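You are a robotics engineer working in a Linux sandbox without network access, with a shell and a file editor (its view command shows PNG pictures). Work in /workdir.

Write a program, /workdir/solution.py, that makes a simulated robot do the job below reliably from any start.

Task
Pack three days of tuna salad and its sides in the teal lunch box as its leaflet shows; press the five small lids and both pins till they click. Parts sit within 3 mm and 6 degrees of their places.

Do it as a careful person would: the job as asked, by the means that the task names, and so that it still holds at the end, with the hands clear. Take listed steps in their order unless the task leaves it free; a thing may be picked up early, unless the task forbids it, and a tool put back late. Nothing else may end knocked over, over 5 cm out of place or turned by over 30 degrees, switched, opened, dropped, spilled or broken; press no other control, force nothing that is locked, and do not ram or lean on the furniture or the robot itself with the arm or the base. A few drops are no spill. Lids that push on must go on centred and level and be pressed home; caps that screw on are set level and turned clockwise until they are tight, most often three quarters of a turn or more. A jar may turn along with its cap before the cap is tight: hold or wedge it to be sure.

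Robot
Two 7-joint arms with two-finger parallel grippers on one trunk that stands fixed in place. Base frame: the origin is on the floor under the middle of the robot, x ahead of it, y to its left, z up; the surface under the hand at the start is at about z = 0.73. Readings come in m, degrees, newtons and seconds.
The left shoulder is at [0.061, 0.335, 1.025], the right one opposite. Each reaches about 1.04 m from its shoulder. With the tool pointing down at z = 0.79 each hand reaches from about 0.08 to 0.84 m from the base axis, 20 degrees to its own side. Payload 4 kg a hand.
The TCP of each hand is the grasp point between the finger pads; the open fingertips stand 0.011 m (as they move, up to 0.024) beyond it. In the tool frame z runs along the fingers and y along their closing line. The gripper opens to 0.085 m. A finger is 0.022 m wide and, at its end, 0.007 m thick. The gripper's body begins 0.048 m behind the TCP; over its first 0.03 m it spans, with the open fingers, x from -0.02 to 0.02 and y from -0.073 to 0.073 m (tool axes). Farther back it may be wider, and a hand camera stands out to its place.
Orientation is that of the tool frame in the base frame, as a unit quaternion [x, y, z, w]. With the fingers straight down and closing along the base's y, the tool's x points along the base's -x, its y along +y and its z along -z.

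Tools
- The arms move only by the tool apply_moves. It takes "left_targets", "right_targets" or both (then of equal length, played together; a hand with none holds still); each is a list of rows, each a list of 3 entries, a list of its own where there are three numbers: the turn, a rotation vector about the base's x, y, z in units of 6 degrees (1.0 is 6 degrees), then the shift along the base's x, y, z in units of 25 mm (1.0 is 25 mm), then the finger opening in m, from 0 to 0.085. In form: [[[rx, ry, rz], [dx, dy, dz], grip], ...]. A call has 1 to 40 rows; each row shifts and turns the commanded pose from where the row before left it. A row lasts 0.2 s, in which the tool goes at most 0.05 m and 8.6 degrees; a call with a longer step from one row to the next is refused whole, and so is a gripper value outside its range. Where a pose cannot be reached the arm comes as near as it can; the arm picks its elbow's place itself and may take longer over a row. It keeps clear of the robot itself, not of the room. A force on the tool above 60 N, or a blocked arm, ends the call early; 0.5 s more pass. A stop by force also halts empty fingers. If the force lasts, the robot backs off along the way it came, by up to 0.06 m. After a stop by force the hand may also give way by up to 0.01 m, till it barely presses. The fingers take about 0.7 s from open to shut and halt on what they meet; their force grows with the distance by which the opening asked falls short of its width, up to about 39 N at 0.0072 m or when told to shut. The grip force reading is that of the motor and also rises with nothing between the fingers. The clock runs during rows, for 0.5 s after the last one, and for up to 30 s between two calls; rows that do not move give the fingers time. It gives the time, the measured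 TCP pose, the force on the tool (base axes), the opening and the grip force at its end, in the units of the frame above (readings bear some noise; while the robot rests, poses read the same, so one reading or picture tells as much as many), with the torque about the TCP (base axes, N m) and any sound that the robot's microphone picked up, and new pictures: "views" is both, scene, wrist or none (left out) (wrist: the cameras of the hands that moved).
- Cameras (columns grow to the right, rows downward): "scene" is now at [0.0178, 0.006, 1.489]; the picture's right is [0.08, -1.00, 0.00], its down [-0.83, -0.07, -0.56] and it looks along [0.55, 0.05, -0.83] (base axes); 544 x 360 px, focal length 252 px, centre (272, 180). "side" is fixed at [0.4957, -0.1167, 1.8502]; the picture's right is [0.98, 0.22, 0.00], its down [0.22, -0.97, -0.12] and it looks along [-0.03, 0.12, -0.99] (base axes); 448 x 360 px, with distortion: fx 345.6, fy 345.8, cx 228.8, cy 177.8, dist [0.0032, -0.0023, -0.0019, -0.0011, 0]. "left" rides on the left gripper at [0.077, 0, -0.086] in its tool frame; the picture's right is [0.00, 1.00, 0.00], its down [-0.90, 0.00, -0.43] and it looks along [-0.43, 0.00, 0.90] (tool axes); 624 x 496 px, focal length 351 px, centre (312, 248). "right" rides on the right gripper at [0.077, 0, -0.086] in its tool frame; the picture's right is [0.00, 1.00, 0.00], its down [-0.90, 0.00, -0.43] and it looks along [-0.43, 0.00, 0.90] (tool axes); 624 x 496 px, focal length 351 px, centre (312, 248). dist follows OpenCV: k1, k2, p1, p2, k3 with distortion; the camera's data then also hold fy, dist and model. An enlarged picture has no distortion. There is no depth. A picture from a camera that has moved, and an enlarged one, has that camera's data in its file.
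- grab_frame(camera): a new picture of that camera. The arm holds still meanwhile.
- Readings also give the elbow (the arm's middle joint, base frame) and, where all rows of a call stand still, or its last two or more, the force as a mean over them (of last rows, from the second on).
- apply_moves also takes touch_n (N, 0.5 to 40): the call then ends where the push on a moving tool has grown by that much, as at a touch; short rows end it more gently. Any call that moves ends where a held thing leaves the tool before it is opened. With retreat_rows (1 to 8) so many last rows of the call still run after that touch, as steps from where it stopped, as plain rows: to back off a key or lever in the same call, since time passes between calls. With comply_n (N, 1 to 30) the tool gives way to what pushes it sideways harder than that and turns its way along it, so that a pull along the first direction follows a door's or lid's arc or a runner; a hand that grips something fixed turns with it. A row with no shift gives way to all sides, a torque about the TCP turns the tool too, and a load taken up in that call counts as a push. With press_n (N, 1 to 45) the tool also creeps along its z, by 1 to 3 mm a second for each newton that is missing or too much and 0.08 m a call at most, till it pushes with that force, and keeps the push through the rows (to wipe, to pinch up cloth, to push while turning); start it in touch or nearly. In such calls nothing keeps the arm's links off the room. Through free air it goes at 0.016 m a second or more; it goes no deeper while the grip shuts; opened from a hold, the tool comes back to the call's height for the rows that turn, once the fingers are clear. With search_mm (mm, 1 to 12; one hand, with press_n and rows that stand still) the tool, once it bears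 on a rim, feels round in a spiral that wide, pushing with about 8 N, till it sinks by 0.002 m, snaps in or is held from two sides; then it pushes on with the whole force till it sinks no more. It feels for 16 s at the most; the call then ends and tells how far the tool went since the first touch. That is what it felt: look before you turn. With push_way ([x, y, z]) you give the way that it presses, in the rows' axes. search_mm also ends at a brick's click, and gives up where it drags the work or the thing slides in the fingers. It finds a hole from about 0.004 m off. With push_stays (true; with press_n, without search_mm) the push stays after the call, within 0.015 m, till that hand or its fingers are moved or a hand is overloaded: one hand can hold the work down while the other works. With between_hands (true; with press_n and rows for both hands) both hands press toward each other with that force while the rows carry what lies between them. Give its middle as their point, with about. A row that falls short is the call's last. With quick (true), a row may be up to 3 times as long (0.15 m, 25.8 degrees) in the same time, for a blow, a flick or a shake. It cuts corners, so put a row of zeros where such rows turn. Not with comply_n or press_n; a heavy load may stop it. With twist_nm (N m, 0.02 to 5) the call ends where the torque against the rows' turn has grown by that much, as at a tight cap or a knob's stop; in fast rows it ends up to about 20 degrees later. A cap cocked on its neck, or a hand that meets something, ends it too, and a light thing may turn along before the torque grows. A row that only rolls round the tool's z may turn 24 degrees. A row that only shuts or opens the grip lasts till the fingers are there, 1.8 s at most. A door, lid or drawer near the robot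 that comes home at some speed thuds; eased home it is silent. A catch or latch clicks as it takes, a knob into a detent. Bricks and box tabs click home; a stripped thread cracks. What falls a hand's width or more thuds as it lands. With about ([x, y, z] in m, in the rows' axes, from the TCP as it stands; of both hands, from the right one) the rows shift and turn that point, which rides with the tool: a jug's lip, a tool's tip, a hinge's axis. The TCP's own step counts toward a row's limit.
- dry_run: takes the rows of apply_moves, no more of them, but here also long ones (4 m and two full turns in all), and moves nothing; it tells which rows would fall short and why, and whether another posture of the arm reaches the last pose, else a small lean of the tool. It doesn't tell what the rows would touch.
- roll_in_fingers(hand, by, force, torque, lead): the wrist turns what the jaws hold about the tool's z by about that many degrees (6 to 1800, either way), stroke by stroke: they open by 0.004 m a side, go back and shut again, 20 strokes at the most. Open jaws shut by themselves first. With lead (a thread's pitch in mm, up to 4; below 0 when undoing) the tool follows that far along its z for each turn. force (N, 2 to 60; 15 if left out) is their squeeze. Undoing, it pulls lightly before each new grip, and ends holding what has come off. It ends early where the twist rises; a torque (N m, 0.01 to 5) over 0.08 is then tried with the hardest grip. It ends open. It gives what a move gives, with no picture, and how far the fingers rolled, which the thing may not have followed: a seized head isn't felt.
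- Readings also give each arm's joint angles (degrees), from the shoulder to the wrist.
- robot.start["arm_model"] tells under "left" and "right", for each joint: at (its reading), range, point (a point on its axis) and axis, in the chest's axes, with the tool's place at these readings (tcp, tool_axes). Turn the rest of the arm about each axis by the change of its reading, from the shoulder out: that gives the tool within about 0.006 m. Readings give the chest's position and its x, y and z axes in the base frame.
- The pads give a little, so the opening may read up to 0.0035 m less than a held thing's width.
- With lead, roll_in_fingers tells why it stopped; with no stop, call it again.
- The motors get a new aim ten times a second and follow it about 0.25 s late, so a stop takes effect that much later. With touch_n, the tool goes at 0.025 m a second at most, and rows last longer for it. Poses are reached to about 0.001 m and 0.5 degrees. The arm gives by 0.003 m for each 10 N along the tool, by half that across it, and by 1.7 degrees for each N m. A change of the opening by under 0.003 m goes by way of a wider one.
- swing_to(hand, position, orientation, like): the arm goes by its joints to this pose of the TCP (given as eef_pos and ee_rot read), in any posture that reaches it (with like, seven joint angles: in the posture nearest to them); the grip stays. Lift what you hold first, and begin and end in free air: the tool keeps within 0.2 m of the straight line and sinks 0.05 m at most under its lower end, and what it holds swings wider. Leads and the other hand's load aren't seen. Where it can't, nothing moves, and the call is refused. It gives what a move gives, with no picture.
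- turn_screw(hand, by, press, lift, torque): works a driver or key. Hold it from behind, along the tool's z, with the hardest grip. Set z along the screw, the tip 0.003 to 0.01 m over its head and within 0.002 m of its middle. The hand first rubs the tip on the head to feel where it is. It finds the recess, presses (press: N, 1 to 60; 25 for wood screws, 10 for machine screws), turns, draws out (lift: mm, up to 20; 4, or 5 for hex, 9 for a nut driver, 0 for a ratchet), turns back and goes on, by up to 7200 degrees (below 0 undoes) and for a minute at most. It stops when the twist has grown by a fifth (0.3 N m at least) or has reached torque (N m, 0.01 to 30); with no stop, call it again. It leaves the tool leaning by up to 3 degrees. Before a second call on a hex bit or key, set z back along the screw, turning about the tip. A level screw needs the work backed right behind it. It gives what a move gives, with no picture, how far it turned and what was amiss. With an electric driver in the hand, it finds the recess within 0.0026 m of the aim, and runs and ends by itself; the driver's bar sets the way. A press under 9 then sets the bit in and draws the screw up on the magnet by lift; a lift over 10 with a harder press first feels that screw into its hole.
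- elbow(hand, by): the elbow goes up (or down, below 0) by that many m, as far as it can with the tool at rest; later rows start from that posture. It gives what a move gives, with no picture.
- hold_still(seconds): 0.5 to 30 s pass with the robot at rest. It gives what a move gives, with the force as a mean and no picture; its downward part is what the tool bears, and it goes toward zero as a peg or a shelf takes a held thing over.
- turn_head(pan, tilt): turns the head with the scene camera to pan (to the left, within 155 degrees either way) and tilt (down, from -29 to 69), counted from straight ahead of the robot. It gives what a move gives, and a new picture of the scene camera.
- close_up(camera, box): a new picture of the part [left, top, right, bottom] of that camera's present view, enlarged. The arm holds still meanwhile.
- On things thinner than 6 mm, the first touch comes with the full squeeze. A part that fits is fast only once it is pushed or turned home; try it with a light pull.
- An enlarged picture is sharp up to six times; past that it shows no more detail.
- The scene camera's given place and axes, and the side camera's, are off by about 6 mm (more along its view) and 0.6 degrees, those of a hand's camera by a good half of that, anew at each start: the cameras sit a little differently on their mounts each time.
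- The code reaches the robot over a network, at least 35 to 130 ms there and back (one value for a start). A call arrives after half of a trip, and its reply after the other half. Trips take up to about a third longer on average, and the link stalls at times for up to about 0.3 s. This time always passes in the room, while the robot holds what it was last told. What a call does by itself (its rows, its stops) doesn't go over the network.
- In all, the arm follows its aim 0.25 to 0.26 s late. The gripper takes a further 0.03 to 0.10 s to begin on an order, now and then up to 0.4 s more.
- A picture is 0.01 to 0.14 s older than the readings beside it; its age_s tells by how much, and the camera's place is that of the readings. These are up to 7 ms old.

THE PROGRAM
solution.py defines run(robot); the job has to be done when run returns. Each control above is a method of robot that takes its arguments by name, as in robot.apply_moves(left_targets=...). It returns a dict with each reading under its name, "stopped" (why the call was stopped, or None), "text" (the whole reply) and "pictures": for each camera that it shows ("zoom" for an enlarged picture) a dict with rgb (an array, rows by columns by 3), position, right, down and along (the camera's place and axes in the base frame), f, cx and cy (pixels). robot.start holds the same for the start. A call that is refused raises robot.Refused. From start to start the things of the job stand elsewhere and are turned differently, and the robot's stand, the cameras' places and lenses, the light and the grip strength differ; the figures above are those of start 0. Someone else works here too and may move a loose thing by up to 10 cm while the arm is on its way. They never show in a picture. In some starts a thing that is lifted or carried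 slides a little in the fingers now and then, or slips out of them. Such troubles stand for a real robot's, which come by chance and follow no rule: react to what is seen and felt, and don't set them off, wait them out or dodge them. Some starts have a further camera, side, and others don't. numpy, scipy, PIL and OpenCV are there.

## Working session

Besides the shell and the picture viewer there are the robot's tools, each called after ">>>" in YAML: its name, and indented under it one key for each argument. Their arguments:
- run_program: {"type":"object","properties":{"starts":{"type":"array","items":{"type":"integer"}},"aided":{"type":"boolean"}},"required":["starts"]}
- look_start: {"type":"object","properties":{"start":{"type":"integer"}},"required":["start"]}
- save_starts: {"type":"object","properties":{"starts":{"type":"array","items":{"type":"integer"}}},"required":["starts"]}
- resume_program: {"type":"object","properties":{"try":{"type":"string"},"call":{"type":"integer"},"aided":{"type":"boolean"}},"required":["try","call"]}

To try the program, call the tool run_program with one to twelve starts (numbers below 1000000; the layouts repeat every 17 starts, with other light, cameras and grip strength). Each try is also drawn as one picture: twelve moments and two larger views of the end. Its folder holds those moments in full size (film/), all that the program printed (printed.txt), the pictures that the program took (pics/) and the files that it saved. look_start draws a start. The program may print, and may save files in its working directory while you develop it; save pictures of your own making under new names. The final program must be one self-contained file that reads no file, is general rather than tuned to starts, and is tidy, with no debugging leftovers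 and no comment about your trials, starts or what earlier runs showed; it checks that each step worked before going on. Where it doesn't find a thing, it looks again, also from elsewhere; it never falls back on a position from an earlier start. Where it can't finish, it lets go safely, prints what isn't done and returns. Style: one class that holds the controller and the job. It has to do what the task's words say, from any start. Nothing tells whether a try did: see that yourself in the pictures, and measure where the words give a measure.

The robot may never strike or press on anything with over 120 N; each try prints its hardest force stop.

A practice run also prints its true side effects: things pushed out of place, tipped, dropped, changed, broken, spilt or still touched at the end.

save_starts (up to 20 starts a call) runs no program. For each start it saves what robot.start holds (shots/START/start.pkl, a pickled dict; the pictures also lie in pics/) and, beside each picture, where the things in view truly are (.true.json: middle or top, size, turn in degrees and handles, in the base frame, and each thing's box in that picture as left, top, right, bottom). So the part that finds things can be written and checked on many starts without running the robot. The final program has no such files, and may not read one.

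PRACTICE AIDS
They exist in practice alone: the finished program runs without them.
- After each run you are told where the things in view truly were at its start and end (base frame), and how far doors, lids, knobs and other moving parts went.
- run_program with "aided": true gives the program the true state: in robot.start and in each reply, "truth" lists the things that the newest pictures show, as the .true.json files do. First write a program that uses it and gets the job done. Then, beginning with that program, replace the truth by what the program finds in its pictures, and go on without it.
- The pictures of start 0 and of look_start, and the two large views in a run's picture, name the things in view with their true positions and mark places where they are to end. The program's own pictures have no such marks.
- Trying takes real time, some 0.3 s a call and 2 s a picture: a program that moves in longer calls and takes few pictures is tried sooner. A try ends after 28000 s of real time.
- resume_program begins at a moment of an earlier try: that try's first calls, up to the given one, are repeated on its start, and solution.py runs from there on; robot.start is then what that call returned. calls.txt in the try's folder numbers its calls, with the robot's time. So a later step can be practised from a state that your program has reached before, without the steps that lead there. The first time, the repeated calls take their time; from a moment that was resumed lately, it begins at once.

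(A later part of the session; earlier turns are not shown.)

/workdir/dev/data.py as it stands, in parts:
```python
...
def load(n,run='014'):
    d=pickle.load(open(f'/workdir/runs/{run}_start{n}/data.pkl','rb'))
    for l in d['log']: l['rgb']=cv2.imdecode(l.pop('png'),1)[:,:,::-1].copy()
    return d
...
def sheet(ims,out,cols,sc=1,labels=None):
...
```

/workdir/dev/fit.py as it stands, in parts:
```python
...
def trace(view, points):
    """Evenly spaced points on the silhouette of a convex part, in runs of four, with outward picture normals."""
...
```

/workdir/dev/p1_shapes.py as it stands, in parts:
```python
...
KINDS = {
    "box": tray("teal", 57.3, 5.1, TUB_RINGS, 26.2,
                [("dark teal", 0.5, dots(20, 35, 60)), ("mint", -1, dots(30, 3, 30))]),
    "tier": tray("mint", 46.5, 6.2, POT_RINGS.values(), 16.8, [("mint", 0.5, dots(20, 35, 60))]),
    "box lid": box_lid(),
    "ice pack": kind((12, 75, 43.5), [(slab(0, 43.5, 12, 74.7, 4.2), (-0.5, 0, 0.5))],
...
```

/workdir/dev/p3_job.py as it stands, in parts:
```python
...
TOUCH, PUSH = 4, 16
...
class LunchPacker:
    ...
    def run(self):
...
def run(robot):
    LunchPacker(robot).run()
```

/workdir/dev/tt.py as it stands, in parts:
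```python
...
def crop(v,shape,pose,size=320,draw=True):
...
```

```bash
cd /workdir/runs; cat > /workdir/dev/lg <<'E'
#!/bin/bash
f=$1/trace.txt; [ -f $f ] || f=$1/printed.txt
sed -e 's/the force on the tool changed by as much as was asked.*| F/TOUCH F/' -e 's/hand out of reach, approached as far as the arm can/OOR/' -e 's/stopped in //' -e 's/heard None | //' $f | cut -c1-${W:-170}
E
chmod +x /workdir/dev/lg; /workdir/dev/lg 016_start18 | sed -n '96,$p' | grep -v -e 'settle True' -e width -e 'refit tier' -e 'refit box s' | awk '/STEP pin/{n++} n<2' | head -170
```

```text
   #35 hold orange lid sure 0.94 d [0.2, -0.1, -0.6] rot [-0.2, 1.1, -0.0] err [0.7, -0.6, 0.9]
   #37 refit tub sure 0.90 d [-0.0, -0.5, -0.0] tilt 0.2 err [0.0, -0.2, 0.8]
      call 176 heard snap | row 8 (left hand): TOUCH F [-0.9, 0.4, 2.0]
    lower True [-0.3, 0.6, 0.3] F [-0.9, 0.4, 2.0] clicked True
   #38 refit orange lid sure 0.94 d [-0.1, -0.1, -0.3] tilt 0.6 err [0.6, -0.5, 0.3]
  done orange lid in box frame [-24.2, -62.6, 40.3]
STEP tier t=305 call 179
  plan tier left [0.643, 0.47, 0.788] h90 l0 -> [0.484, 0.195, 0.84] h-90 l0 FINAL (0.1s) t=313
   #41 hold tier sure 0.76 d [0.4, 0.2, 1.3] rot [-1.9, -1.9, 0.0] err [-0.4, 0.2, -3.3]
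      call 198 row 8 (left hand): TOUCH F [-0.5, -0.8, -0.4]
    lower True [0.5, -0.6, 0.9] F [-0.5, -0.8, -0.4] clicked False
  done tier in box frame [-0.1, -0.0, 52.1]
STEP mustard t=349 call 204
  plan mustard left [0.317, -0.231, 0.778] h-90 l0 -> [0.522, 0.261, 0.848] h54 l0 FINAL (0.9s) t=349
   #43 refit mustard sure 0.84 d [0.1, 0.2, -0.0] tilt 0.5 err [0.2, -0.0, 0.2]
   #44 hold mustard sure 0.87 d [0.4, 0.0, 0.4] rot [0.2, -0.9, 0.0] err [0.2, -0.6, -0.2]
      call 219 row 7 (left hand): TOUCH F [-0.6, 0.2, 0.7]
    lower True [0.1, -0.5, -0.6] F [-0.6, 0.2, 0.7] clicked False
   #46 refit mustard sure 0.90 d [0.3, 0.2, 0.6] tilt 0.4 err [0.2, 0.4, 0.5]
  done mustard in box frame [-30.4, 65.9, 58.1]
STEP mayonnaise t=375 call 222
  plan mayonnaise left [0.431, -0.133, 0.79] h-90 l0 -> [0.584, 0.261, 0.848] h54 l0 FINAL (0.8s) t=375
   #47 refit mayonnaise sure 0.87 d [0.0, -0.0, 0.4] tilt 0.4 err [0.1, -0.2, 0.2]
   #48 hold mayonnaise sure 0.83 d [0.0, -0.1, 0.3] rot [-0.3, -0.7, -0.0] err [0.3, 0.1, 0.2]
      call 236 row 7 (left hand): TOUCH F [-0.3, -0.6, 1.0]
    lower True [-0.5, 1.3, -0.1] F [-0.3, -0.6, 1.0] clicked False
   #50 refit mayonnaise sure 0.88 d [-0.4, -0.1, 0.3] tilt 0.7 err [0.0, -0.1, 0.4]
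  done mayonnaise in box frame [30.5, 67.3, 58.3]
STEP red lid t=402 call 239
  plan red lid left [0.323, -0.087, 0.768] h-90 l0 -> [0.522, 0.26, 0.854] h54 l0 FINAL (0.5s) t=402
   #51 refit red lid sure 0.87 d [0.0, -0.2, -0.3] tilt 1.2 
   #52 hold red lid sure 0.88 d [-0.0, 0.1, -2.1] rot [0.4, 1.7, -0.0] 
   #54 refit mustard sure 0.80 d [-0.2, -0.2, -0.1] tilt 0.6 err [-0.3, -0.3, 0.1]
      call 254 heard snap | row 8 (left hand): TOUCH F [-0.9, 0.6, 0.5]
    lower True [0.4, 0.8, 0.4] F [-0.9, 0.6, 0.5] clicked True
   #55 refit red lid sure 0.90 d [-0.5, -0.7, -0.4] tilt 0.7 
  done red lid in box frame [-30.6, 66.0, 86.5]
STEP red lid t=428 call 257
  plan red lid left [0.308, -0.163, 0.763] h-20 l22 -> [0.583, 0.262, 0.854] h-54 l0 FINAL (0.5s) t=428
   #56 refit red lid sure 0.71 d [0.0, 0.4, -0.9] tilt 23.9 
   #57 hold red lid sure 0.38 d [1.7, -0.0, 0.4] rot [0.3, 0.7, 0.0] 
   #59 refit mayonnaise sure 0.78 d [0.4, -1.2, -0.1] tilt 0.5 err [-0.1, -0.6, 0.3]
      call 272 row 5 (left hand): TOUCH F [0.7, -0.6, 0.9]
    lower False [0.6, -0.1, 7.5] F [0.7, -0.6, 0.9] clicked False
   #60 hold red lid sure 0.36 d [-1.5, -0.1, -1.0] rot [0.1, 0.6, -0.0] 
   #62 refit mayonnaise sure 0.80 d [0.4, -0.2, 0.2] tilt 0.6 err [0.5, 0.1, 0.7]
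      call 279 row 6 (left hand): TOUCH F [0.2, 0.2, 0.8]
    lower False [0.3, -0.1, 8.3] F [0.2, 0.2, 0.8] clicked False
   #63 hold red lid sure 0.41 d [0.1, 0.0, -0.6] rot [-0.1, -0.3, 0.0] 
   #65 refit mayonnaise sure 0.78 d [-0.3, 0.1, -0.0] tilt 0.5 err [0.5, 0.2, 0.6]
      call 286 row 4 (left hand): TOUCH F [-0.2, 0.7, 0.9]
    lower False [0.7, 0.1, 9.1] F [-0.2, 0.7, 0.9] clicked False
   #66 hold red lid sure 0.38 d [-0.2, 0.1, 0.1] rot [-0.0, -0.4, 0.0] 
   #68 refit mayonnaise sure 0.78 d [0.2, 0.2, 0.0] tilt 0.6 err [0.8, 0.0, 0.8]
      call 291 row 5 (left hand): TOUCH F [-0.2, -0.5, 1.1]
    lower False [-0.4, 0.8, 8.8] F [-0.2, -0.5, 1.1] clicked False
   #69 hold red lid sure 0.40 d [1.1, -0.1, -1.1] rot [0.1, 0.3, -0.0] 
   #71 refit mayonnaise sure 0.82 d [-0.2, 0.0, 0.1] tilt 0.4 err [0.9, 0.1, 0.8]
      call 298 row 3 (left hand): TOUCH F [0.6, 0.1, 1.5]
    lower False [0.7, 0.5, 9.8] F [0.6, 0.1, 1.5] clicked False
   #72 hold red lid sure 0.39 d [-0.8, -0.1, 1.0] rot [0.2, 4.1, -0.0] 
   #74 refit mayonnaise sure 0.79 d [-0.0, 0.4, -0.1] tilt 0.3 err [-0.2, -0.9, 0.7]
      call 305 row 4 (left hand): TOUCH F [-0.2, 0.6, 1.7]
    lower False [0.6, 0.3, 7.8] F [-0.2, 0.6, 1.7] clicked False
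   #75 hold red lid sure 0.41 d [0.3, 0.0, 0.8] rot [0.2, 0.9, 0.0] 
   #77 refit mayonnaise sure 0.80 d [0.1, 0.1, -0.0] tilt 0.7 err [-0.2, -0.7, 0.6]
      call 310 row 5 (left hand): TOUCH F [-0.6, -0.4, 0.8]
    lower False [-0.3, -0.0, 6.3] F [-0.6, -0.4, 0.8] clicked False
   #78 hold red lid sure 0.40 d [-7.3, 0.4, -6.2] rot [1.7, 28.2, 0.1] 
   #80 refit mayonnaise sure 0.85 d [-0.3, 0.4, 0.0] tilt 0.7 err [1.1, -0.8, 0.6]
      call 317 row 5 (left hand): TOUCH F [1.1, -0.1, 1.4]
    lower False [0.1, -0.8, 7.1] F [1.1, -0.1, 1.4] clicked False
   #81 hold red lid sure 0.58 d [-0.4, 0.1, -0.9] rot [0.7, 0.0, -0.1] 
   #83 refit mayonnaise sure 0.83 d [-0.7, 1.4, -0.7] tilt 0.5 err [0.1, -0.1, 0.0]
      call 324 row 7 (left hand): TOUCH F [1.0, -1.9, 1.9]
      call 325 heard snap |  | F [0.6, -2.8, 11.4]
    lower True [1.2, -1.2, -2.0] F [0.6, -2.8, 11.4] clicked True
   #84 refit red lid sure 0.80 d [-1.0, 3.2, 1.5] tilt 0.1 
   #85 refit red lid sure 0.80 d [0.1, -0.0, 0.0] tilt 0.1 
  done red lid in box frame [33.8, 67.3, 85.8]
STEP onion t=508 call 329
  plan onion left [0.42, -0.049, 0.79] h-90 l0 -> [0.521, 0.127, 0.848] h-54 l0 FINAL (0.9s) t=508
   #86 refit onion sure 0.79 d [0.3, 0.0, 0.2] tilt 0.5 err [0.2, -0.2, 0.2]
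   #87 hold onion sure 0.77 d [0.1, -0.0, 0.7] rot [0.1, -1.2, 0.0] err [0.4, 0.6, -0.7]
      call 345 row 7 (left hand): TOUCH F [0.3, -0.2, 0.6]
    lower True [-0.3, 0.7, -0.6] F [0.3, -0.2, 0.6] clicked False
   #90 refit onion sure 0.72 d [0.7, -0.5, 0.2] tilt 1.0 err [0.4, 0.5, -0.1]
  done onion in box frame [-31.3, -65.5, 57.7]
STEP celery t=531 call 348
  plan celery right [0.681, -0.158, 0.778] h72 l10 -> [0.583, 0.127, 0.848] h63 l10 FINAL (0.6s) t=531
   #91 refit celery sure 0.76 d [0.2, -0.8, 0.3] tilt 1.9 err [0.2, 0.3, 0.2]
   #92 hold celery sure 0.68 d [-0.3, -0.1, 0.2] rot [-0.2, -1.2, -0.0] err [0.1, -0.1, -0.6]
      call 364 row 5 (right hand): TOUCH F [-1.4, -1.1, 0.3]
    lower True [0.8, 0.1, -0.5] F [-5.5, -2.6, 10.0] clicked False
   #94 refit celery sure 0.84 d [-0.1, 0.5, 1.1] tilt 0.4 err [0.2, 0.4, 0.9]
  done celery in box frame [31.5, -65.3, 58.7]
STEP divider t=561 call 368
  plan divider left [0.38, 0.225, 0.796] h-90 l0 -> [0.554, 0.229, 0.849] h-0 l0 FINAL (0.1s) t=561
   #95 refit divider sure 0.98 d [-0.1, 0.4, -0.4] tilt 0.1 err [0.1, 0.5, 0.4]
   #96 hold divider sure 0.98 d [0.1, -0.1, 0.6] rot [-0.0, 0.4, -0.0] err [-0.7, 0.2, -1.1]
    lower True [0.3, 0.3, -0.8] F [-1.2, 0.6, 3.7] clicked False
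   #98 refit divider sure 0.94 d [0.3, 0.0, 0.5] tilt 0.5 err [0.0, -0.3, 0.0]
  done divider in box frame [0.5, 33.1, 57.8]
STEP divider t=591 call 388
  plan divider left [0.34, 0.225, 0.796] h-90 l0 -> [0.553, 0.163, 0.849] h-0 l0 FINAL (0.1s) t=591
   #99 refit divider sure 0.94 d [0.9, -0.1, -0.1] tilt 0.4 err [0.0, 0.2, 0.6]
   #100 hold divider sure 0.94 d [-0.3, -0.1, 0.8] rot [-0.2, -0.0, -0.1] err [-0.2, -0.2, -0.8]
      call 401 row 6 (left hand): TOUCH F [0.3, -3.3, -1.0]
    lower True [-1.0, 0.4, 0.1] F [0.3, -3.3, -1.0] clicked False
   #102 refit divider sure 0.96 d [0.1, -0.7, -0.1] tilt 0.9 err [-0.4, -0.1, 0.2]
  done divider in box frame [-1.2, -32.9, 58.1]
STEP crackers t=613 call 404
  plan crackers left [0.382, 0.095, 0.793] h0 l0 -> [0.554, 0.196, 0.851] h-0 l0 FINAL (0.1s) t=613
   #103 refit crackers sure 0.84 d [-0.0, -0.5, 0.2] tilt 0.5 err [-0.1, -0.1, -0.5]
   #104 hold crackers sure 0.95 d [-0.1, 0.0, -0.0] rot [0.2, 0.5, -0.0] err [-0.3, 0.2, -0.5]
      call 419 row 7 (left hand): TOUCH F [0.8, -0.1, 0.7]
    lower True [1.2, 0.4, 0.4] F [0.8, -0.1, 0.7] clicked False
   #106 refit crackers sure 0.86 d [0.3, -0.4, -0.4] tilt 0.4 err [-0.4, 0.1, -0.4]
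  done crackers in box frame [1.2, 0.1, 58.2]
STEP box lid t=634 call 422
  plan box lid left [0.402, 0.47, 0.784] h90 l0 -> [0.554, 0.196, 0.877] h-90 l0 FINAL (0.0s) t=640
   #108 refit box lid sure 0.94 d [-0.4, 0.1, 0.5] tilt 0.2 err [0.0, -0.0, 0.2]
   #109 hold box lid sure 0.92 d [0.4, 0.1, -0.7] rot [0.3, 0.0, -0.0] err [-0.3, 0.1, 0.8]
      call 441 row 7 (left hand): TOUCH F [-1.0, 0.1, -0.6]
    lower True [0.2, -1.0, 0.5] F [-1.0, 0.1, -0.6] clicked False
   #110 refit box lid sure 0.90 d [-0.1, 0.2, -0.0] tilt 0.0 err [-0.0, 0.3, 0.8]
  done box lid in box frame [-0.0, -0.8, 93.7]
STEP pin t=676 call 447
  plan pin left [0.352, 0.03, 0.831] h-90 l0 -> [0.554, 0.305, 0.875] h-72 l0 FINAL (0.6s) t=676
   #111 refit pin sure 0.62 d [0.2, 0.8, -0.4] tilt 0.6 
   #112 hold pin sure 0.81 d [-0.6, -0.0, 1.4] rot [0.3, -0.7, 0.0] 
   #113 refit box lid sure 0.90 d [0.1, 0.1, 0.2] tilt 0.2 err [0.0, 0.5, 1.0]
      call 463 row 5 (left hand): TOUCH F [0.1, 0.9, -0.9]
      call 464 heard snap |  | F [-0.7, 0.4, 7.7]
    lower True [-0.3, 0.7, -2.6] F [-0.7, 0.4, 7.7] clicked True
   #114 refit pin sure 0.47 d [2.4, 2.0, -0.2] tilt 2.8 
  done pin in box frame [0.0, 110.0, 43.7]
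```

```bash
cd /workdir/runs; /workdir/dev/lg 016_start18 | awk '/STEP pin/{n++} n==2' | head -24; echo; /workdir/dev/lg 016_start23 | awk '/STEP pin/{n++} n>=1' | head -36
cat > /workdir/dev/show.py <<'E'
# show.py RUN idx... : crops of logged fits (yellow: after)
from tt import *
def views(e):
    V=[]
    for d in e['views']:
        v=SimpleNamespace(**d); v.rgb=cv2.imdecode(d['jpg'],1)[:,:,::-1].copy(); v.image=v.rgb*np.float32(d['gain']); v.clear=cv2.imdecode(d['clear'],0); v.maps={}; V.append(v)
    return V
_c={}
def log(run):
    if run not in _c: _c[run]=pickle.load(open(f'/workdir/runs/{run}/log.pkl','rb'))
    return _c[run]
if __name__=='__main__':
    ims=[];L=[]; size=300; cols=4
    for a in sys.argv[1:]:
        if 'start' in a: run=a; continue
        if a[0]=='s': size=int(a[1:]); cols=1200//size; continue
        e=log(run)[int(a.rstrip('f'))]
        for v in views(e):
            ims.append(cv2.resize(v.rgb,(size,size*496//624),interpolation=cv2.INTER_AREA) if a[-1]=='f' else crop(v,KINDS[e['name']],e['after'],size)); L.append(run[-3:]+' #'+a+' '+e['tag'])
    data.sheet(ims,'/tmp/a.png',cols,1,L)
E
cd /workdir/dev; python3 show.py 016_start18 56 57 78 81 112 114 115 116 117f 118f 119 120
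```

```text
STEP pin t=702 call 467
  plan pin left [0.352, -0.02, 0.83] h-90 l0 -> [0.554, 0.087, 0.875] h-90 l0 FINAL (1.0s) t=702
   #115 refit pin sure 0.66 d [0.0, 0.9, -0.2] tilt 0.6 
    settle True 2 [0.5, 0.3, -0.1] 0.20
    width 0.0161 40.4
   #116 hold pin sure 0.82 d [-0.7, 0.0, 0.9] rot [0.3, -0.4, -0.0] 
   #117 refit box lid sure 0.88 d [-0.2, -0.7, -0.2] tilt 0.2 err [-0.2, -0.1, 0.8]
    settle True 4 [0.2, -0.7, 0.7] 0.34
      call 481 row 5 (left hand): TOUCH F [1.0, -0.2, -2.0]
    lower False [0.3, -0.6, 0.8] F [-3.1, 2.2, 11.2] clicked False
   #118 hold pin sure 0.83 d [-0.1, -0.1, 0.7] rot [-0.6, -1.3, -0.0] 
   #119 refit box lid sure 0.89 d [0.4, -0.3, -0.0] tilt 0.1 err [0.1, -0.4, 0.8]
    settle True 4 [0.1, 0.3, -0.6] 0.40
      call 490 row 5 (left hand): TOUCH F [0.1, 0.1, -1.9]
    lower False [-0.3, -0.1, 0.2] F [-4.1, 3.7, 11.1] clicked False
   #120 hold pin sure 0.77 d [0.3, -0.1, 0.7] rot [-0.4, -2.0, 0.0] 
   #121 refit box lid sure 0.90 d [-0.4, -0.4, -0.0] tilt 0.1 err [-0.3, -0.8, 0.8]
    settle True 4 [0.2, 0.8, -0.2] 0.60
      call 498 row 1 (left hand): TOUCH F [-1.9, 0.3, 1.0]
      call 499 row 7 (left hand): TOUCH F [-1.7, -0.9, 0.4]
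    lower False [-1.3, 0.8, -0.7] F [-2.6, 1.1, 9.7] clicked False
   #122 hold pin sure 0.78 d [0.0, -0.1, 0.2] rot [-0.1, -0.4, 0.0] 
   #123 refit box lid sure 0.89 d [0.6, 0.0, 0.0] tilt 0.1 err [0.2, -0.7, 0.8]
    settle True 4 [-0.8, 0.7, 0.9] 0.38

STEP pin t=630 call 384
  plan pin left [0.398, -0.009, 0.83] h-90 l0 -> [0.59, 0.27, 0.875] h-71 l0 FINAL (0.6s) t=630
   #81 refit pin sure 0.62 d [0.2, 1.7, -0.2] tilt 0.9 
    settle True 2 [-0.3, -0.4, -0.4] 0.21
    width 0.0159 42.2
   #82 hold pin sure 0.80 d [0.2, -0.1, 0.7] rot [-0.5, -0.8, 0.0] 
   #83 refit box lid sure 0.91 d [0.1, -0.1, 0.2] tilt 0.1 err [-0.4, -0.6, 1.1]
    settle True 4 [0.5, -0.3, -0.5] 0.46
      call 398 row 6 (left hand): TOUCH F [0.6, 1.0, 0.5]
      call 399 heard snap |  | F [-1.9, 1.6, 8.1]
    lower True [0.7, -0.6, -2.5] F [-1.9, 1.6, 8.1] clicked True
   #84 refit pin sure 0.49 d [1.2, 1.7, -0.1] tilt 1.6 
  done pin in box frame [0.7, 109.1, 43.8]
STEP pin t=655 call 402
  plan pin left [0.399, -0.059, 0.831] h-90 l0 -> [0.596, 0.052, 0.876] h-88 l0 FINAL (1.1s) t=655
   #85 refit pin sure 0.70 d [0.1, 4.1, -0.1] tilt 2.4 
   #86 refit pin sure 0.67 d [-0.2, 2.4, -0.1] tilt 2.4 
    settle True 3 [0.2, -0.2, -0.2] 0.16
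    width 0.0161 41.9
   #87 hold pin sure 0.83 d [-0.0, 0.1, 1.4] rot [0.5, -0.7, -0.0] 
   #88 refit box lid sure 0.91 d [0.1, -0.8, -0.1] tilt 0.1 err [-0.3, -0.3, 1.0]
    settle True 4 [0.2, 0.5, -0.5] 0.40
      call 418 row 5 (left hand): TOUCH F [-0.4, 1.1, -0.5]
    lower False [1.1, 0.5, 0.7] F [-3.0, 2.5, 11.1] clicked False
   #89 hold pin sure 0.76 d [-1.1, 0.1, 0.9] rot [0.2, 1.1, -0.0] 
   #90 refit box lid sure 0.92 d [0.1, -0.2, 0.1] tilt 0.1 err [0.7, -0.5, 1.2]
    settle True 4 [-0.3, 0.6, -0.2] 0.17
      call 427 row 5 (left hand): TOUCH F [0.4, 0.5, -0.6]
    lower False [1.0, -0.0, 0.5] F [-1.1, 2.8, 9.6] clicked False
   #91 hold pin sure 0.76 d [-1.9, 0.1, 0.8] rot [0.0, 2.9, -0.0] 
   #92 refit box lid sure 0.93 d [-0.4, -0.7, -0.0] tilt 0.2 err [0.3, -0.2, 1.1]
    settle True 4 [-0.2, 0.6, 0.4] 0.41
      call 436 row 6 (left hand): TOUCH F [-0.7, 1.1, 0.8]
    lower False [1.1, 1.1, -0.9] F [-1.7, 4.2, 8.4] clicked False
   #93 hold pin sure 0.86 d [0.5, -0.1, 0.4] rot [-0.3, -2.1, 0.0] 
   #94 refit box lid sure 0.92 d [0.4, -0.5, -0.1] tilt 0.1 err [-0.4, -0.7, 1.1]
```

View /tmp/a.png

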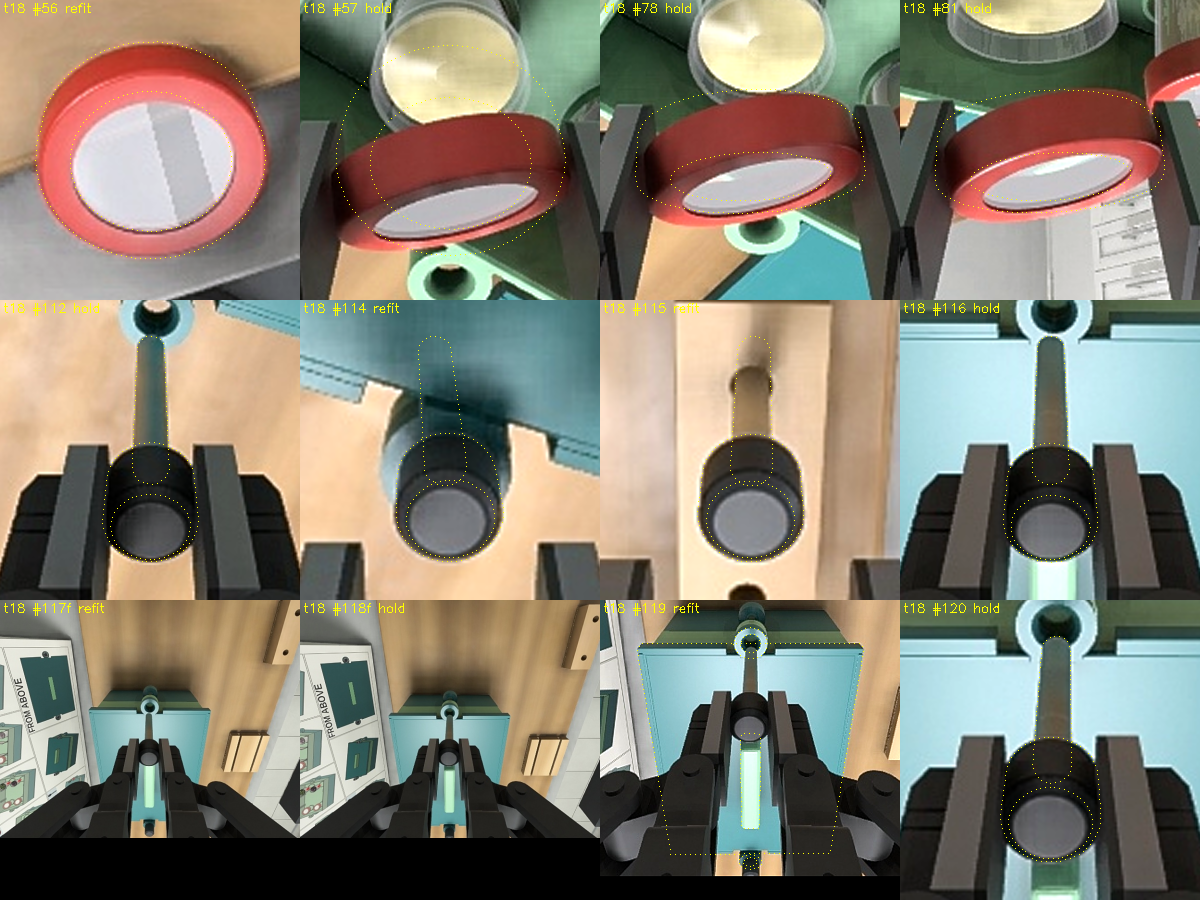

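```bash
cd /workdir/runs; export W=150; ../dev/lg 016_start21 | sed -n 3,48p; echo ======; ../dev/lg 016_start25 | grep -n -e plan -e SHORT -e Trying -e ident | head -14; echo =====;  ../dev/lg 016_start27 | grep -e plan -e SHORT -e Trying -e lower -e 'blocked' -e 'row.* N' | head -24
```

```text
STEP ice pack t=59 call 34
  plan ice pack left [0.538, 0.12, 0.792] h-90 l0 -> [0.69, 0.095, 0.797] h-90 l0 FINAL (0.2s) t=59
   #2 refit ice pack sure 0.20 d [-4.4, 1.7, 0.1] tilt 0.4 
Trying again: the ice pack isn't where it was.
#3 identify 4s ice pack [0.512, 0.172, 0.742] t0
  plan ice pack left [0.512, 0.172, 0.792] h-88 l0 -> [0.69, 0.095, 0.797] h-90 l0 FINAL (0.1s) t=122
   #4 refit ice pack sure 0.95 d [-0.0, 1.0, -0.9] tilt 0.5 err [0.2, -0.1, -0.2]
    settle True 4 [-0.6, -0.0, -0.9] 0.28
    width 0.0238 23.9
   #5 hold ice pack sure 0.94 d [0.2, 0.0, 1.1] rot [0.1, -0.2, -0.2] err [0.2, 0.3, -0.8]
   #6 refit box sure 0.90 d [-0.2, -0.1, 0.1] tilt 0.2 err [-0.1, 0.2, -0.4]
    settle True 4 [-0.7, 0.1, 0.1] 0.58
      call 68 row 9 (left hand): TOUCH F [-0.4, -0.5, 0.1]
    lower True [1.3, 0.9, -1.2] F [-0.4, -0.5, 0.1] clicked False
   #7 refit ice pack sure 0.88 d [1.6, -0.7, 0.8] tilt 0.3 err [-0.3, -0.7, -0.7]
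  plan ice pack left [0.693, 0.095, 0.797] h-90 l0 -> [0.69, 0.095, 0.797] h-90 l0 FINAL (0.0s) t=150
   #8 refit ice pack sure 0.89 d [0.2, 0.1, 0.1] tilt 0.3 err [-0.3, -0.6, -0.6]
    settle True 2 [-0.0, -0.3, -0.4] 0.26
      call 76 row 1 (left hand): TOUCH F [-0.1, -0.5, 0.7]
Trying again: the fingers didn't get hold of the ice pack.
  plan ice pack left [0.693, 0.095, 0.797] h-90 l0 -> [0.69, 0.095, 0.797] h-90 l0 FINAL (0.0s) t=157
   #9 refit ice pack sure 0.87 d [0.2, -0.0, 0.0] tilt 0.3 err [-0.2, -0.7, -0.6]
    settle True 4 [0.4, -0.0, 0.5] 0.26
      call 84 row 1 (left hand): TOUCH F [-1.4, -0.2, -0.8]
Trying again: the fingers didn't get hold of the ice pack.
  plan ice pack right [0.693, 0.09, 0.796] h90 l20 -> [0.69, 0.09, 0.796] h90 l20 FINAL (0.1s) t=165
      call 87 [('right OOR', 'row 16 (row 16: joint 4 at its end (1 is at the shoulder); short by 0.012 m and 2.0 degrees)')]
   SHORT travel 163.5mm 2.0deg right [0.693, 0.075, 0.836] h90 l20 strain 0.58 [23.8, 68.2, -45.7, 4.4, 27.4, 98.1, 56.7]
   #10 refit ice pack sure 0.94 d [-0.4, 0.7, -0.1] tilt 0.2 err [-0.6, 0.1, -0.7]
    settle True 4 [0.2, 1.0, 0.2] 0.21
      call 93 row 1 (right hand): TOUCH F [-2.0, -0.7, 0.2]
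Trying again: the fingers didn't get hold of the ice pack.
  plan ice pack left [0.692, 0.096, 0.797] h90 l0 -> [0.69, 0.095, 0.797] h-90 l0 FINAL (0.1s) t=188
      call 95 [('right OOR', 'row 4 (row 4: joint 4 at its end (1 is at the shoulder); short by 0.024 m and 0.0 degrees)')]
   SHORT travel 708.1mm 120.9deg right [0.35, -0.55, 1.0] h-30 l0 strain 0.00 [24.8, 71.2, -42.6, 1.1, 24.0, 98.4, 60.0]
      call 96 row 16 (left hand): the arm was blocked (hand on the other arm); the commanded pose is now the measured one | F [-5.8, 1.0, 0.5]
      call 96 [('left OOR', 'row 15 (row 15: the arm would meet the other arm; short by 0.005 m and 0.0 degrees)')]
Trying again: row 16 (left hand): the arm was blocked (hand on the other arm); the commanded pose is now the measured one.
  plan ice pack left [0.692, 0.096, 0.797] h90 l0 -> [0.69, 0.095, 0.797] h-90 l0 FINAL (0.0s) t=194
      call 97 [('left OOR', 'row 5 (row 5: the arm would meet the other arm; short by 0.034 m and 0.0 degrees)')]
   SHORT travel 108.9mm 5.1deg left [0.692, 0.096, 0.84] h90 l0 strain 0.62 [26.5, 53.4, 15.2, 40.9, -12.0, 82.8, -103.5]
   #11 refit ice pack sure 0.92 d [-0.1, -1.1, -0.6] tilt 0.7 err [-0.5, -0.6, -1.3]
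      call 99 [('left OOR', 'row 1 (row 1: the arm would meet the other arm; short by 0.044 m and 2.0 degrees)')]
      call 100 [('left OOR', 'row 1 (row 1: the arm would meet the other arm; short by 0.043 m and 2.0 degrees)')]
      call 101 [('left OOR', 'row 1 (row 1: the arm would meet the other arm; short by 0.043 m and 2.0 degrees)')]
      call 102 row 2 (left hand): the arm was blocked (hand on the other arm); the commanded pose is now the measured one | F [-4.9, 1.1, 0.0]
======
1:#0 identify 290s box [0.679, 0.128, 0.742] t0; tier [0.661, 0.383, 0.742] t0; box lid [0.489, 0.382, 0.742] t0; ice pack [0.526, 0.132, 0.742] t0; cra
2:#1 identify 6s pin MISSING
3:#2 identify 5s pin [0.442, -0.058, 0.745] t0
6:  plan ice pack left [0.526, 0.137, 0.791] h-90 l20 -> [0.716, 0.135, 0.796] h-87 l20 FINAL (0.1s) t=187
18:  plan tub right [0.72, -0.1, 0.793] h72 l10 -> [0.548, 0.055, 0.793] h90 l10 rest (2.1s) t=231
26:  plan tub left [0.548, 0.059, 0.794] h-99 l0 -> [0.651, 0.189, 0.799] h-51 l0 FINAL (0.7s) t=260
38:  plan tub left [0.784, -0.18, 0.786] h-1 l17 -> [0.655, 0.127, 0.799] h-42 l0 FINAL (0.7s) t=290
40:   SHORT travel 272.6mm 36.1deg left [0.794, -0.18, 0.819] h-1 l17 strain 1.00 [22.3, 76.9, -13.4, 2.4, 14.2, 106.1, 12.3]
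42:Trying again: the tub isn't where it was.
44:   SHORT travel 601.0mm 65.1deg left [0.35, 0.55, 1.0] h30 l0 strain 0.00 [22.4, 76.2, -13.3, 1.2, 14.2, 107.9, 12.6]
45:#16 identify 4s tub [0.769, -0.18, 0.737] t17
46:  plan tub left [0.784, -0.18, 0.786] h-0 l17 -> [0.655, 0.127, 0.799] h-42 l0 FINAL (0.5s) t=314
48:   SHORT travel 277.1mm 36.3deg left [0.795, -0.18, 0.819] h-0 l17 strain 1.00 [22.5, 76.2, -13.2, 1.1, 14.0, 107.8, 11.9]
50:Trying again: the tub isn't where it was.
=====
  plan ice pack right [0.388, 0.265, 0.791] h90 l20 -> [0.54, 0.24, 0.796] h90 l20 FINAL (0.0s) t=56
    lower True [-0.0, 0.6, -1.1] F [1.1, 0.8, 0.7] clicked False
  plan tub left [0.54, 0.068, 0.794] h-90 l0 -> [0.478, 0.308, 0.799] h-54 l0 FINAL (0.7s) t=111
    lower True [0.0, 0.5, 0.3] F [-0.6, 0.1, 0.4] clicked False
  plan tub right [0.641, -0.021, 0.786] h1 l4 -> [0.482, 0.24, 0.798] h126 l20 FINAL (0.6s) t=144
    lower False [-0.3, 0.2, 3.8] F [-1.1, -0.1, 0.1] clicked False
    lower True [0.6, 0.0, 1.8] F [-2.5, -3.2, 11.6] clicked False
  plan tub left [0.479, 0.249, 0.799] h46 l0 -> [0.479, 0.245, 0.799] h-45 l0 FINAL (0.6s) t=187
   SHORT travel 792.6mm 156.7deg right [0.35, -0.55, 1.0] h-30 l0 strain 0.00 [45.3, 68.7, -26.4, 2.5, 9.6, 105.7, 75.2]
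      call 98 row 10 (left hand): the force on the tool passed its limit at 66 N (the readings are from after the stop) (hand on the other arm); the c
Trying again: row 10 (left hand): the force on the tool passed its limit at 66 N (the readings are from after the stop) (hand on the other arm); the c
  plan tub left [0.479, 0.249, 0.799] h46 l0 -> [0.479, 0.245, 0.799] h-45 l0 FINAL (0.6s) t=192
   SHORT travel 136.5mm 2.5deg left [0.479, 0.249, 0.834] h46 l0 strain 0.00 [142.7, -31.2, 113.4, 100.0, 30.8, 67.1, -84.0]
Trying again: the fingers didn't get hold of the tub.
  plan tub left [0.479, 0.248, 0.8] h-44 l0 -> [0.479, 0.245, 0.799] h-45 l0 FINAL (0.7s) t=199
   SHORT travel 144.3mm 8.5deg left [0.479, 0.248, 0.835] h-44 l0 strain 0.00 [137.5, -51.0, 90.5, 93.7, 44.9, 82.8, -8.4]
Trying again: the fingers didn't get hold of the tub.
  plan tub right [0.481, 0.244, 0.799] h46 l10 -> [0.477, 0.243, 0.798] h45 l10 FINAL (0.7s) t=208
   SHORT travel 19.7mm 8.8deg left [0.35, 0.55, 1.0] h30 l0 strain 0.00 [90.4, -34.5, 91.2, 107.1, 39.7, 82.2, -36.2]
    lower False [-0.1, 0.4, 6.8] F [-0.1, -0.5, -0.7] clicked False
    lower False [-0.3, -0.2, 11.2] F [2.5, 1.2, 1.4] clicked False
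    lower False [0.5, 0.6, 9.9] F [0.2, 1.7, 2.0] clicked False
    lower False [-0.1, -0.2, 10.8] F [2.9, 0.2, 1.2] clicked False
    lower False [0.6, 0.4, 9.9] F [3.3, 1.6, 0.6] clicked False
```

```bash
cd /workdir/runs; export W=130; ../dev/lg 016_start18 | grep -A3 '#56 '; ../dev/lg 016_start22 | grep -e 'tub sure' -e plan -e Trying -e ident -e lower| cut -c1-120 | head -40; cd ../dev; python3 show.py 016_start18 6 7 9 10 11 19 016_start22 38 40 41 43 47 49
```

```text
   #56 refit red lid sure 0.71 d [0.0, 0.4, -0.9] tilt 23.9 
    settle True 4 [1.1, -1.2, 0.3] 0.14
    width 0.0416 39.8
   #57 hold red lid sure 0.38 d [1.7, -0.0, 0.4] rot [0.3, 0.7, 0.0] 
#0 identify 270s box [0.64, 0.153, 0.742] t0; tier [0.659, 0.428, 0.742] t0; box lid [0.484, 0.46, 0.742] t0; ice pack [
  plan ice pack left [0.525, 0.18, 0.792] h-89 l10 -> [0.678, 0.156, 0.797] h-89 l10 FINAL (0.1s) t=56
    lower True [0.6, -0.7, -1.9] F [-0.6, 0.8, -0.3] clicked False
  plan tub left [0.588, -0.138, 0.793] h-81 l10 -> [0.615, 0.218, 0.798] h-89 l10 FINAL (0.8s) t=118
   #6 refit tub sure 0.59 d [0.2, -0.4, 0.4] tilt 0.6 err [-0.4, -0.7, 0.5]
   #7 hold tub sure 0.59 d [0.4, 0.1, -0.2] rot [0.1, -0.5, 0.0] err [0.2, -0.3, -0.3]
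    lower True [-1.1, -0.0, 0.5] F [-0.1, -0.5, -0.5] clicked False
   #9 refit tub sure 0.57 d [-1.0, -0.8, 0.5] tilt 0.7 err [0.4, -0.8, 1.5]
  plan tub left [0.613, 0.215, 0.799] h54 l0 -> [0.616, 0.216, 0.799] h-90 l0 FINAL (0.6s) t=143
   #10 refit tub sure 0.64 d [-0.0, 0.4, -0.3] tilt 1.0 err [0.5, 0.1, 1.1]
   #11 hold tub sure 0.60 d [0.5, 0.1, 0.6] rot [0.2, -1.3, 0.0] err [0.9, 0.1, 0.6]
    lower True [-0.1, -0.4, 0.8] F [-0.1, 0.4, 0.0] clicked False
   #13 refit tub sure 0.64 d [-2.2, -0.6, 0.3] tilt 0.5 err [-0.3, -0.4, 1.5]
  plan tub left [0.612, 0.215, 0.8] h55 l0 -> [0.614, 0.216, 0.799] h-89 l0 FINAL (0.6s) t=173
   #14 refit tub sure 0.62 d [0.2, 0.3, -0.3] tilt 0.5 err [-0.0, 0.2, 1.2]
   #15 hold tub sure 0.56 d [1.1, 0.0, 0.6] rot [-0.3, -1.8, 0.0] err [0.0, -0.4, 0.2]
    lower True [0.7, 0.5, 1.0] F [-1.0, -0.5, -1.0] clicked False
   #17 refit tub sure 0.65 d [-0.2, -0.4, -0.1] tilt 0.5 err [-0.6, -0.4, 1.4]
  plan tub right [0.69, -0.19, 0.794] h81 l0 -> [0.554, 0.004, 0.794] h90 l0 rest (2.1s) t=202
   #18 refit tub sure 0.60 d [0.2, 0.0, 0.3] tilt 0.2 err [0.2, -0.2, 0.5]
   #19 hold tub sure 0.56 d [-0.3, 0.1, 0.2] rot [0.6, -0.0, 0.0] err [-0.2, -0.2, -0.6]
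   #20 refit tub sure 0.63 d [0.3, 0.0, 0.3] tilt 0.7 err [-0.2, 0.1, 0.5]
  plan tub left [0.555, 0.004, 0.794] h-90 l0 -> [0.614, 0.153, 0.799] h38 l0 FINAL (1.1s) t=231
   #21 refit tub sure 0.60 d [0.2, -0.4, -0.0] tilt 0.4 err [-0.1, -0.0, 0.5]
   #22 hold tub sure 0.56 d [0.7, 0.1, -0.1] rot [0.2, -0.1, 0.0] err [0.1, 0.0, 0.3]
    lower True [0.5, -0.7, 0.0] F [-0.3, -0.2, 0.9] clicked False
   #24 refit tub sure 0.62 d [-0.2, -0.2, 0.4] tilt 0.8 err [0.2, -0.1, 0.9]
  plan tub right [0.521, -0.235, 0.793] h63 l20 -> [0.617, 0.085, 0.798] h109 l20 FINAL (1.0s) t=266
   #25 refit tub sure 0.67 d [0.4, -1.1, -0.6] tilt 1.9 err [-0.5, -0.2, 0.5]
   #26 hold tub sure 0.56 d [1.0, 0.3, -0.9] rot [-1.5, 1.4, -0.1] err [1.3, 1.5, 1.6]
    lower True [0.2, -0.3, 2.4] F [-3.0, -3.4, 14.8] clicked False
   #28 refit tub sure 0.55 d [-1.3, -0.2, 0.7] tilt 0.6 err [0.5, 2.3, 3.5]
  plan tub right [0.617, 0.087, 0.801] h119 l20 -> [0.617, 0.087, 0.798] h110 l20 FINAL (0.7s) t=300
   #29 refit tub sure 0.52 d [0.8, 2.5, -1.2] tilt 0.6 err [1.5, 4.5, 2.3]
   #30 refit tub sure 0.65 d [-1.1, -4.1, -1.3] tilt 0.8 err [-0.0, 0.4, 1.0]
   #31 refit tub sure 0.65 d [0.5, -0.1, -0.4] tilt 1.0 err [-0.0, 0.4, 0.7]
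   #32 hold tub sure 0.52 d [6.3, 0.0, 4.2] rot [0.1, -26.9, -0.1] err [2.5, -6.6, -1.2]
Trying again: the tub has slid in the fingers.
  plan tub right [0.616, 0.087, 0.868] h103 l21 -> [0.566, -0.002, 0.791] h144 l47 rest (3.4s) t=313
   #33 hold tub sure 0.59 d [-0.4, 0.0, 0.2] rot [0.3, 0.8, 0.1] err [4.1, -3.3, -4.4]
```

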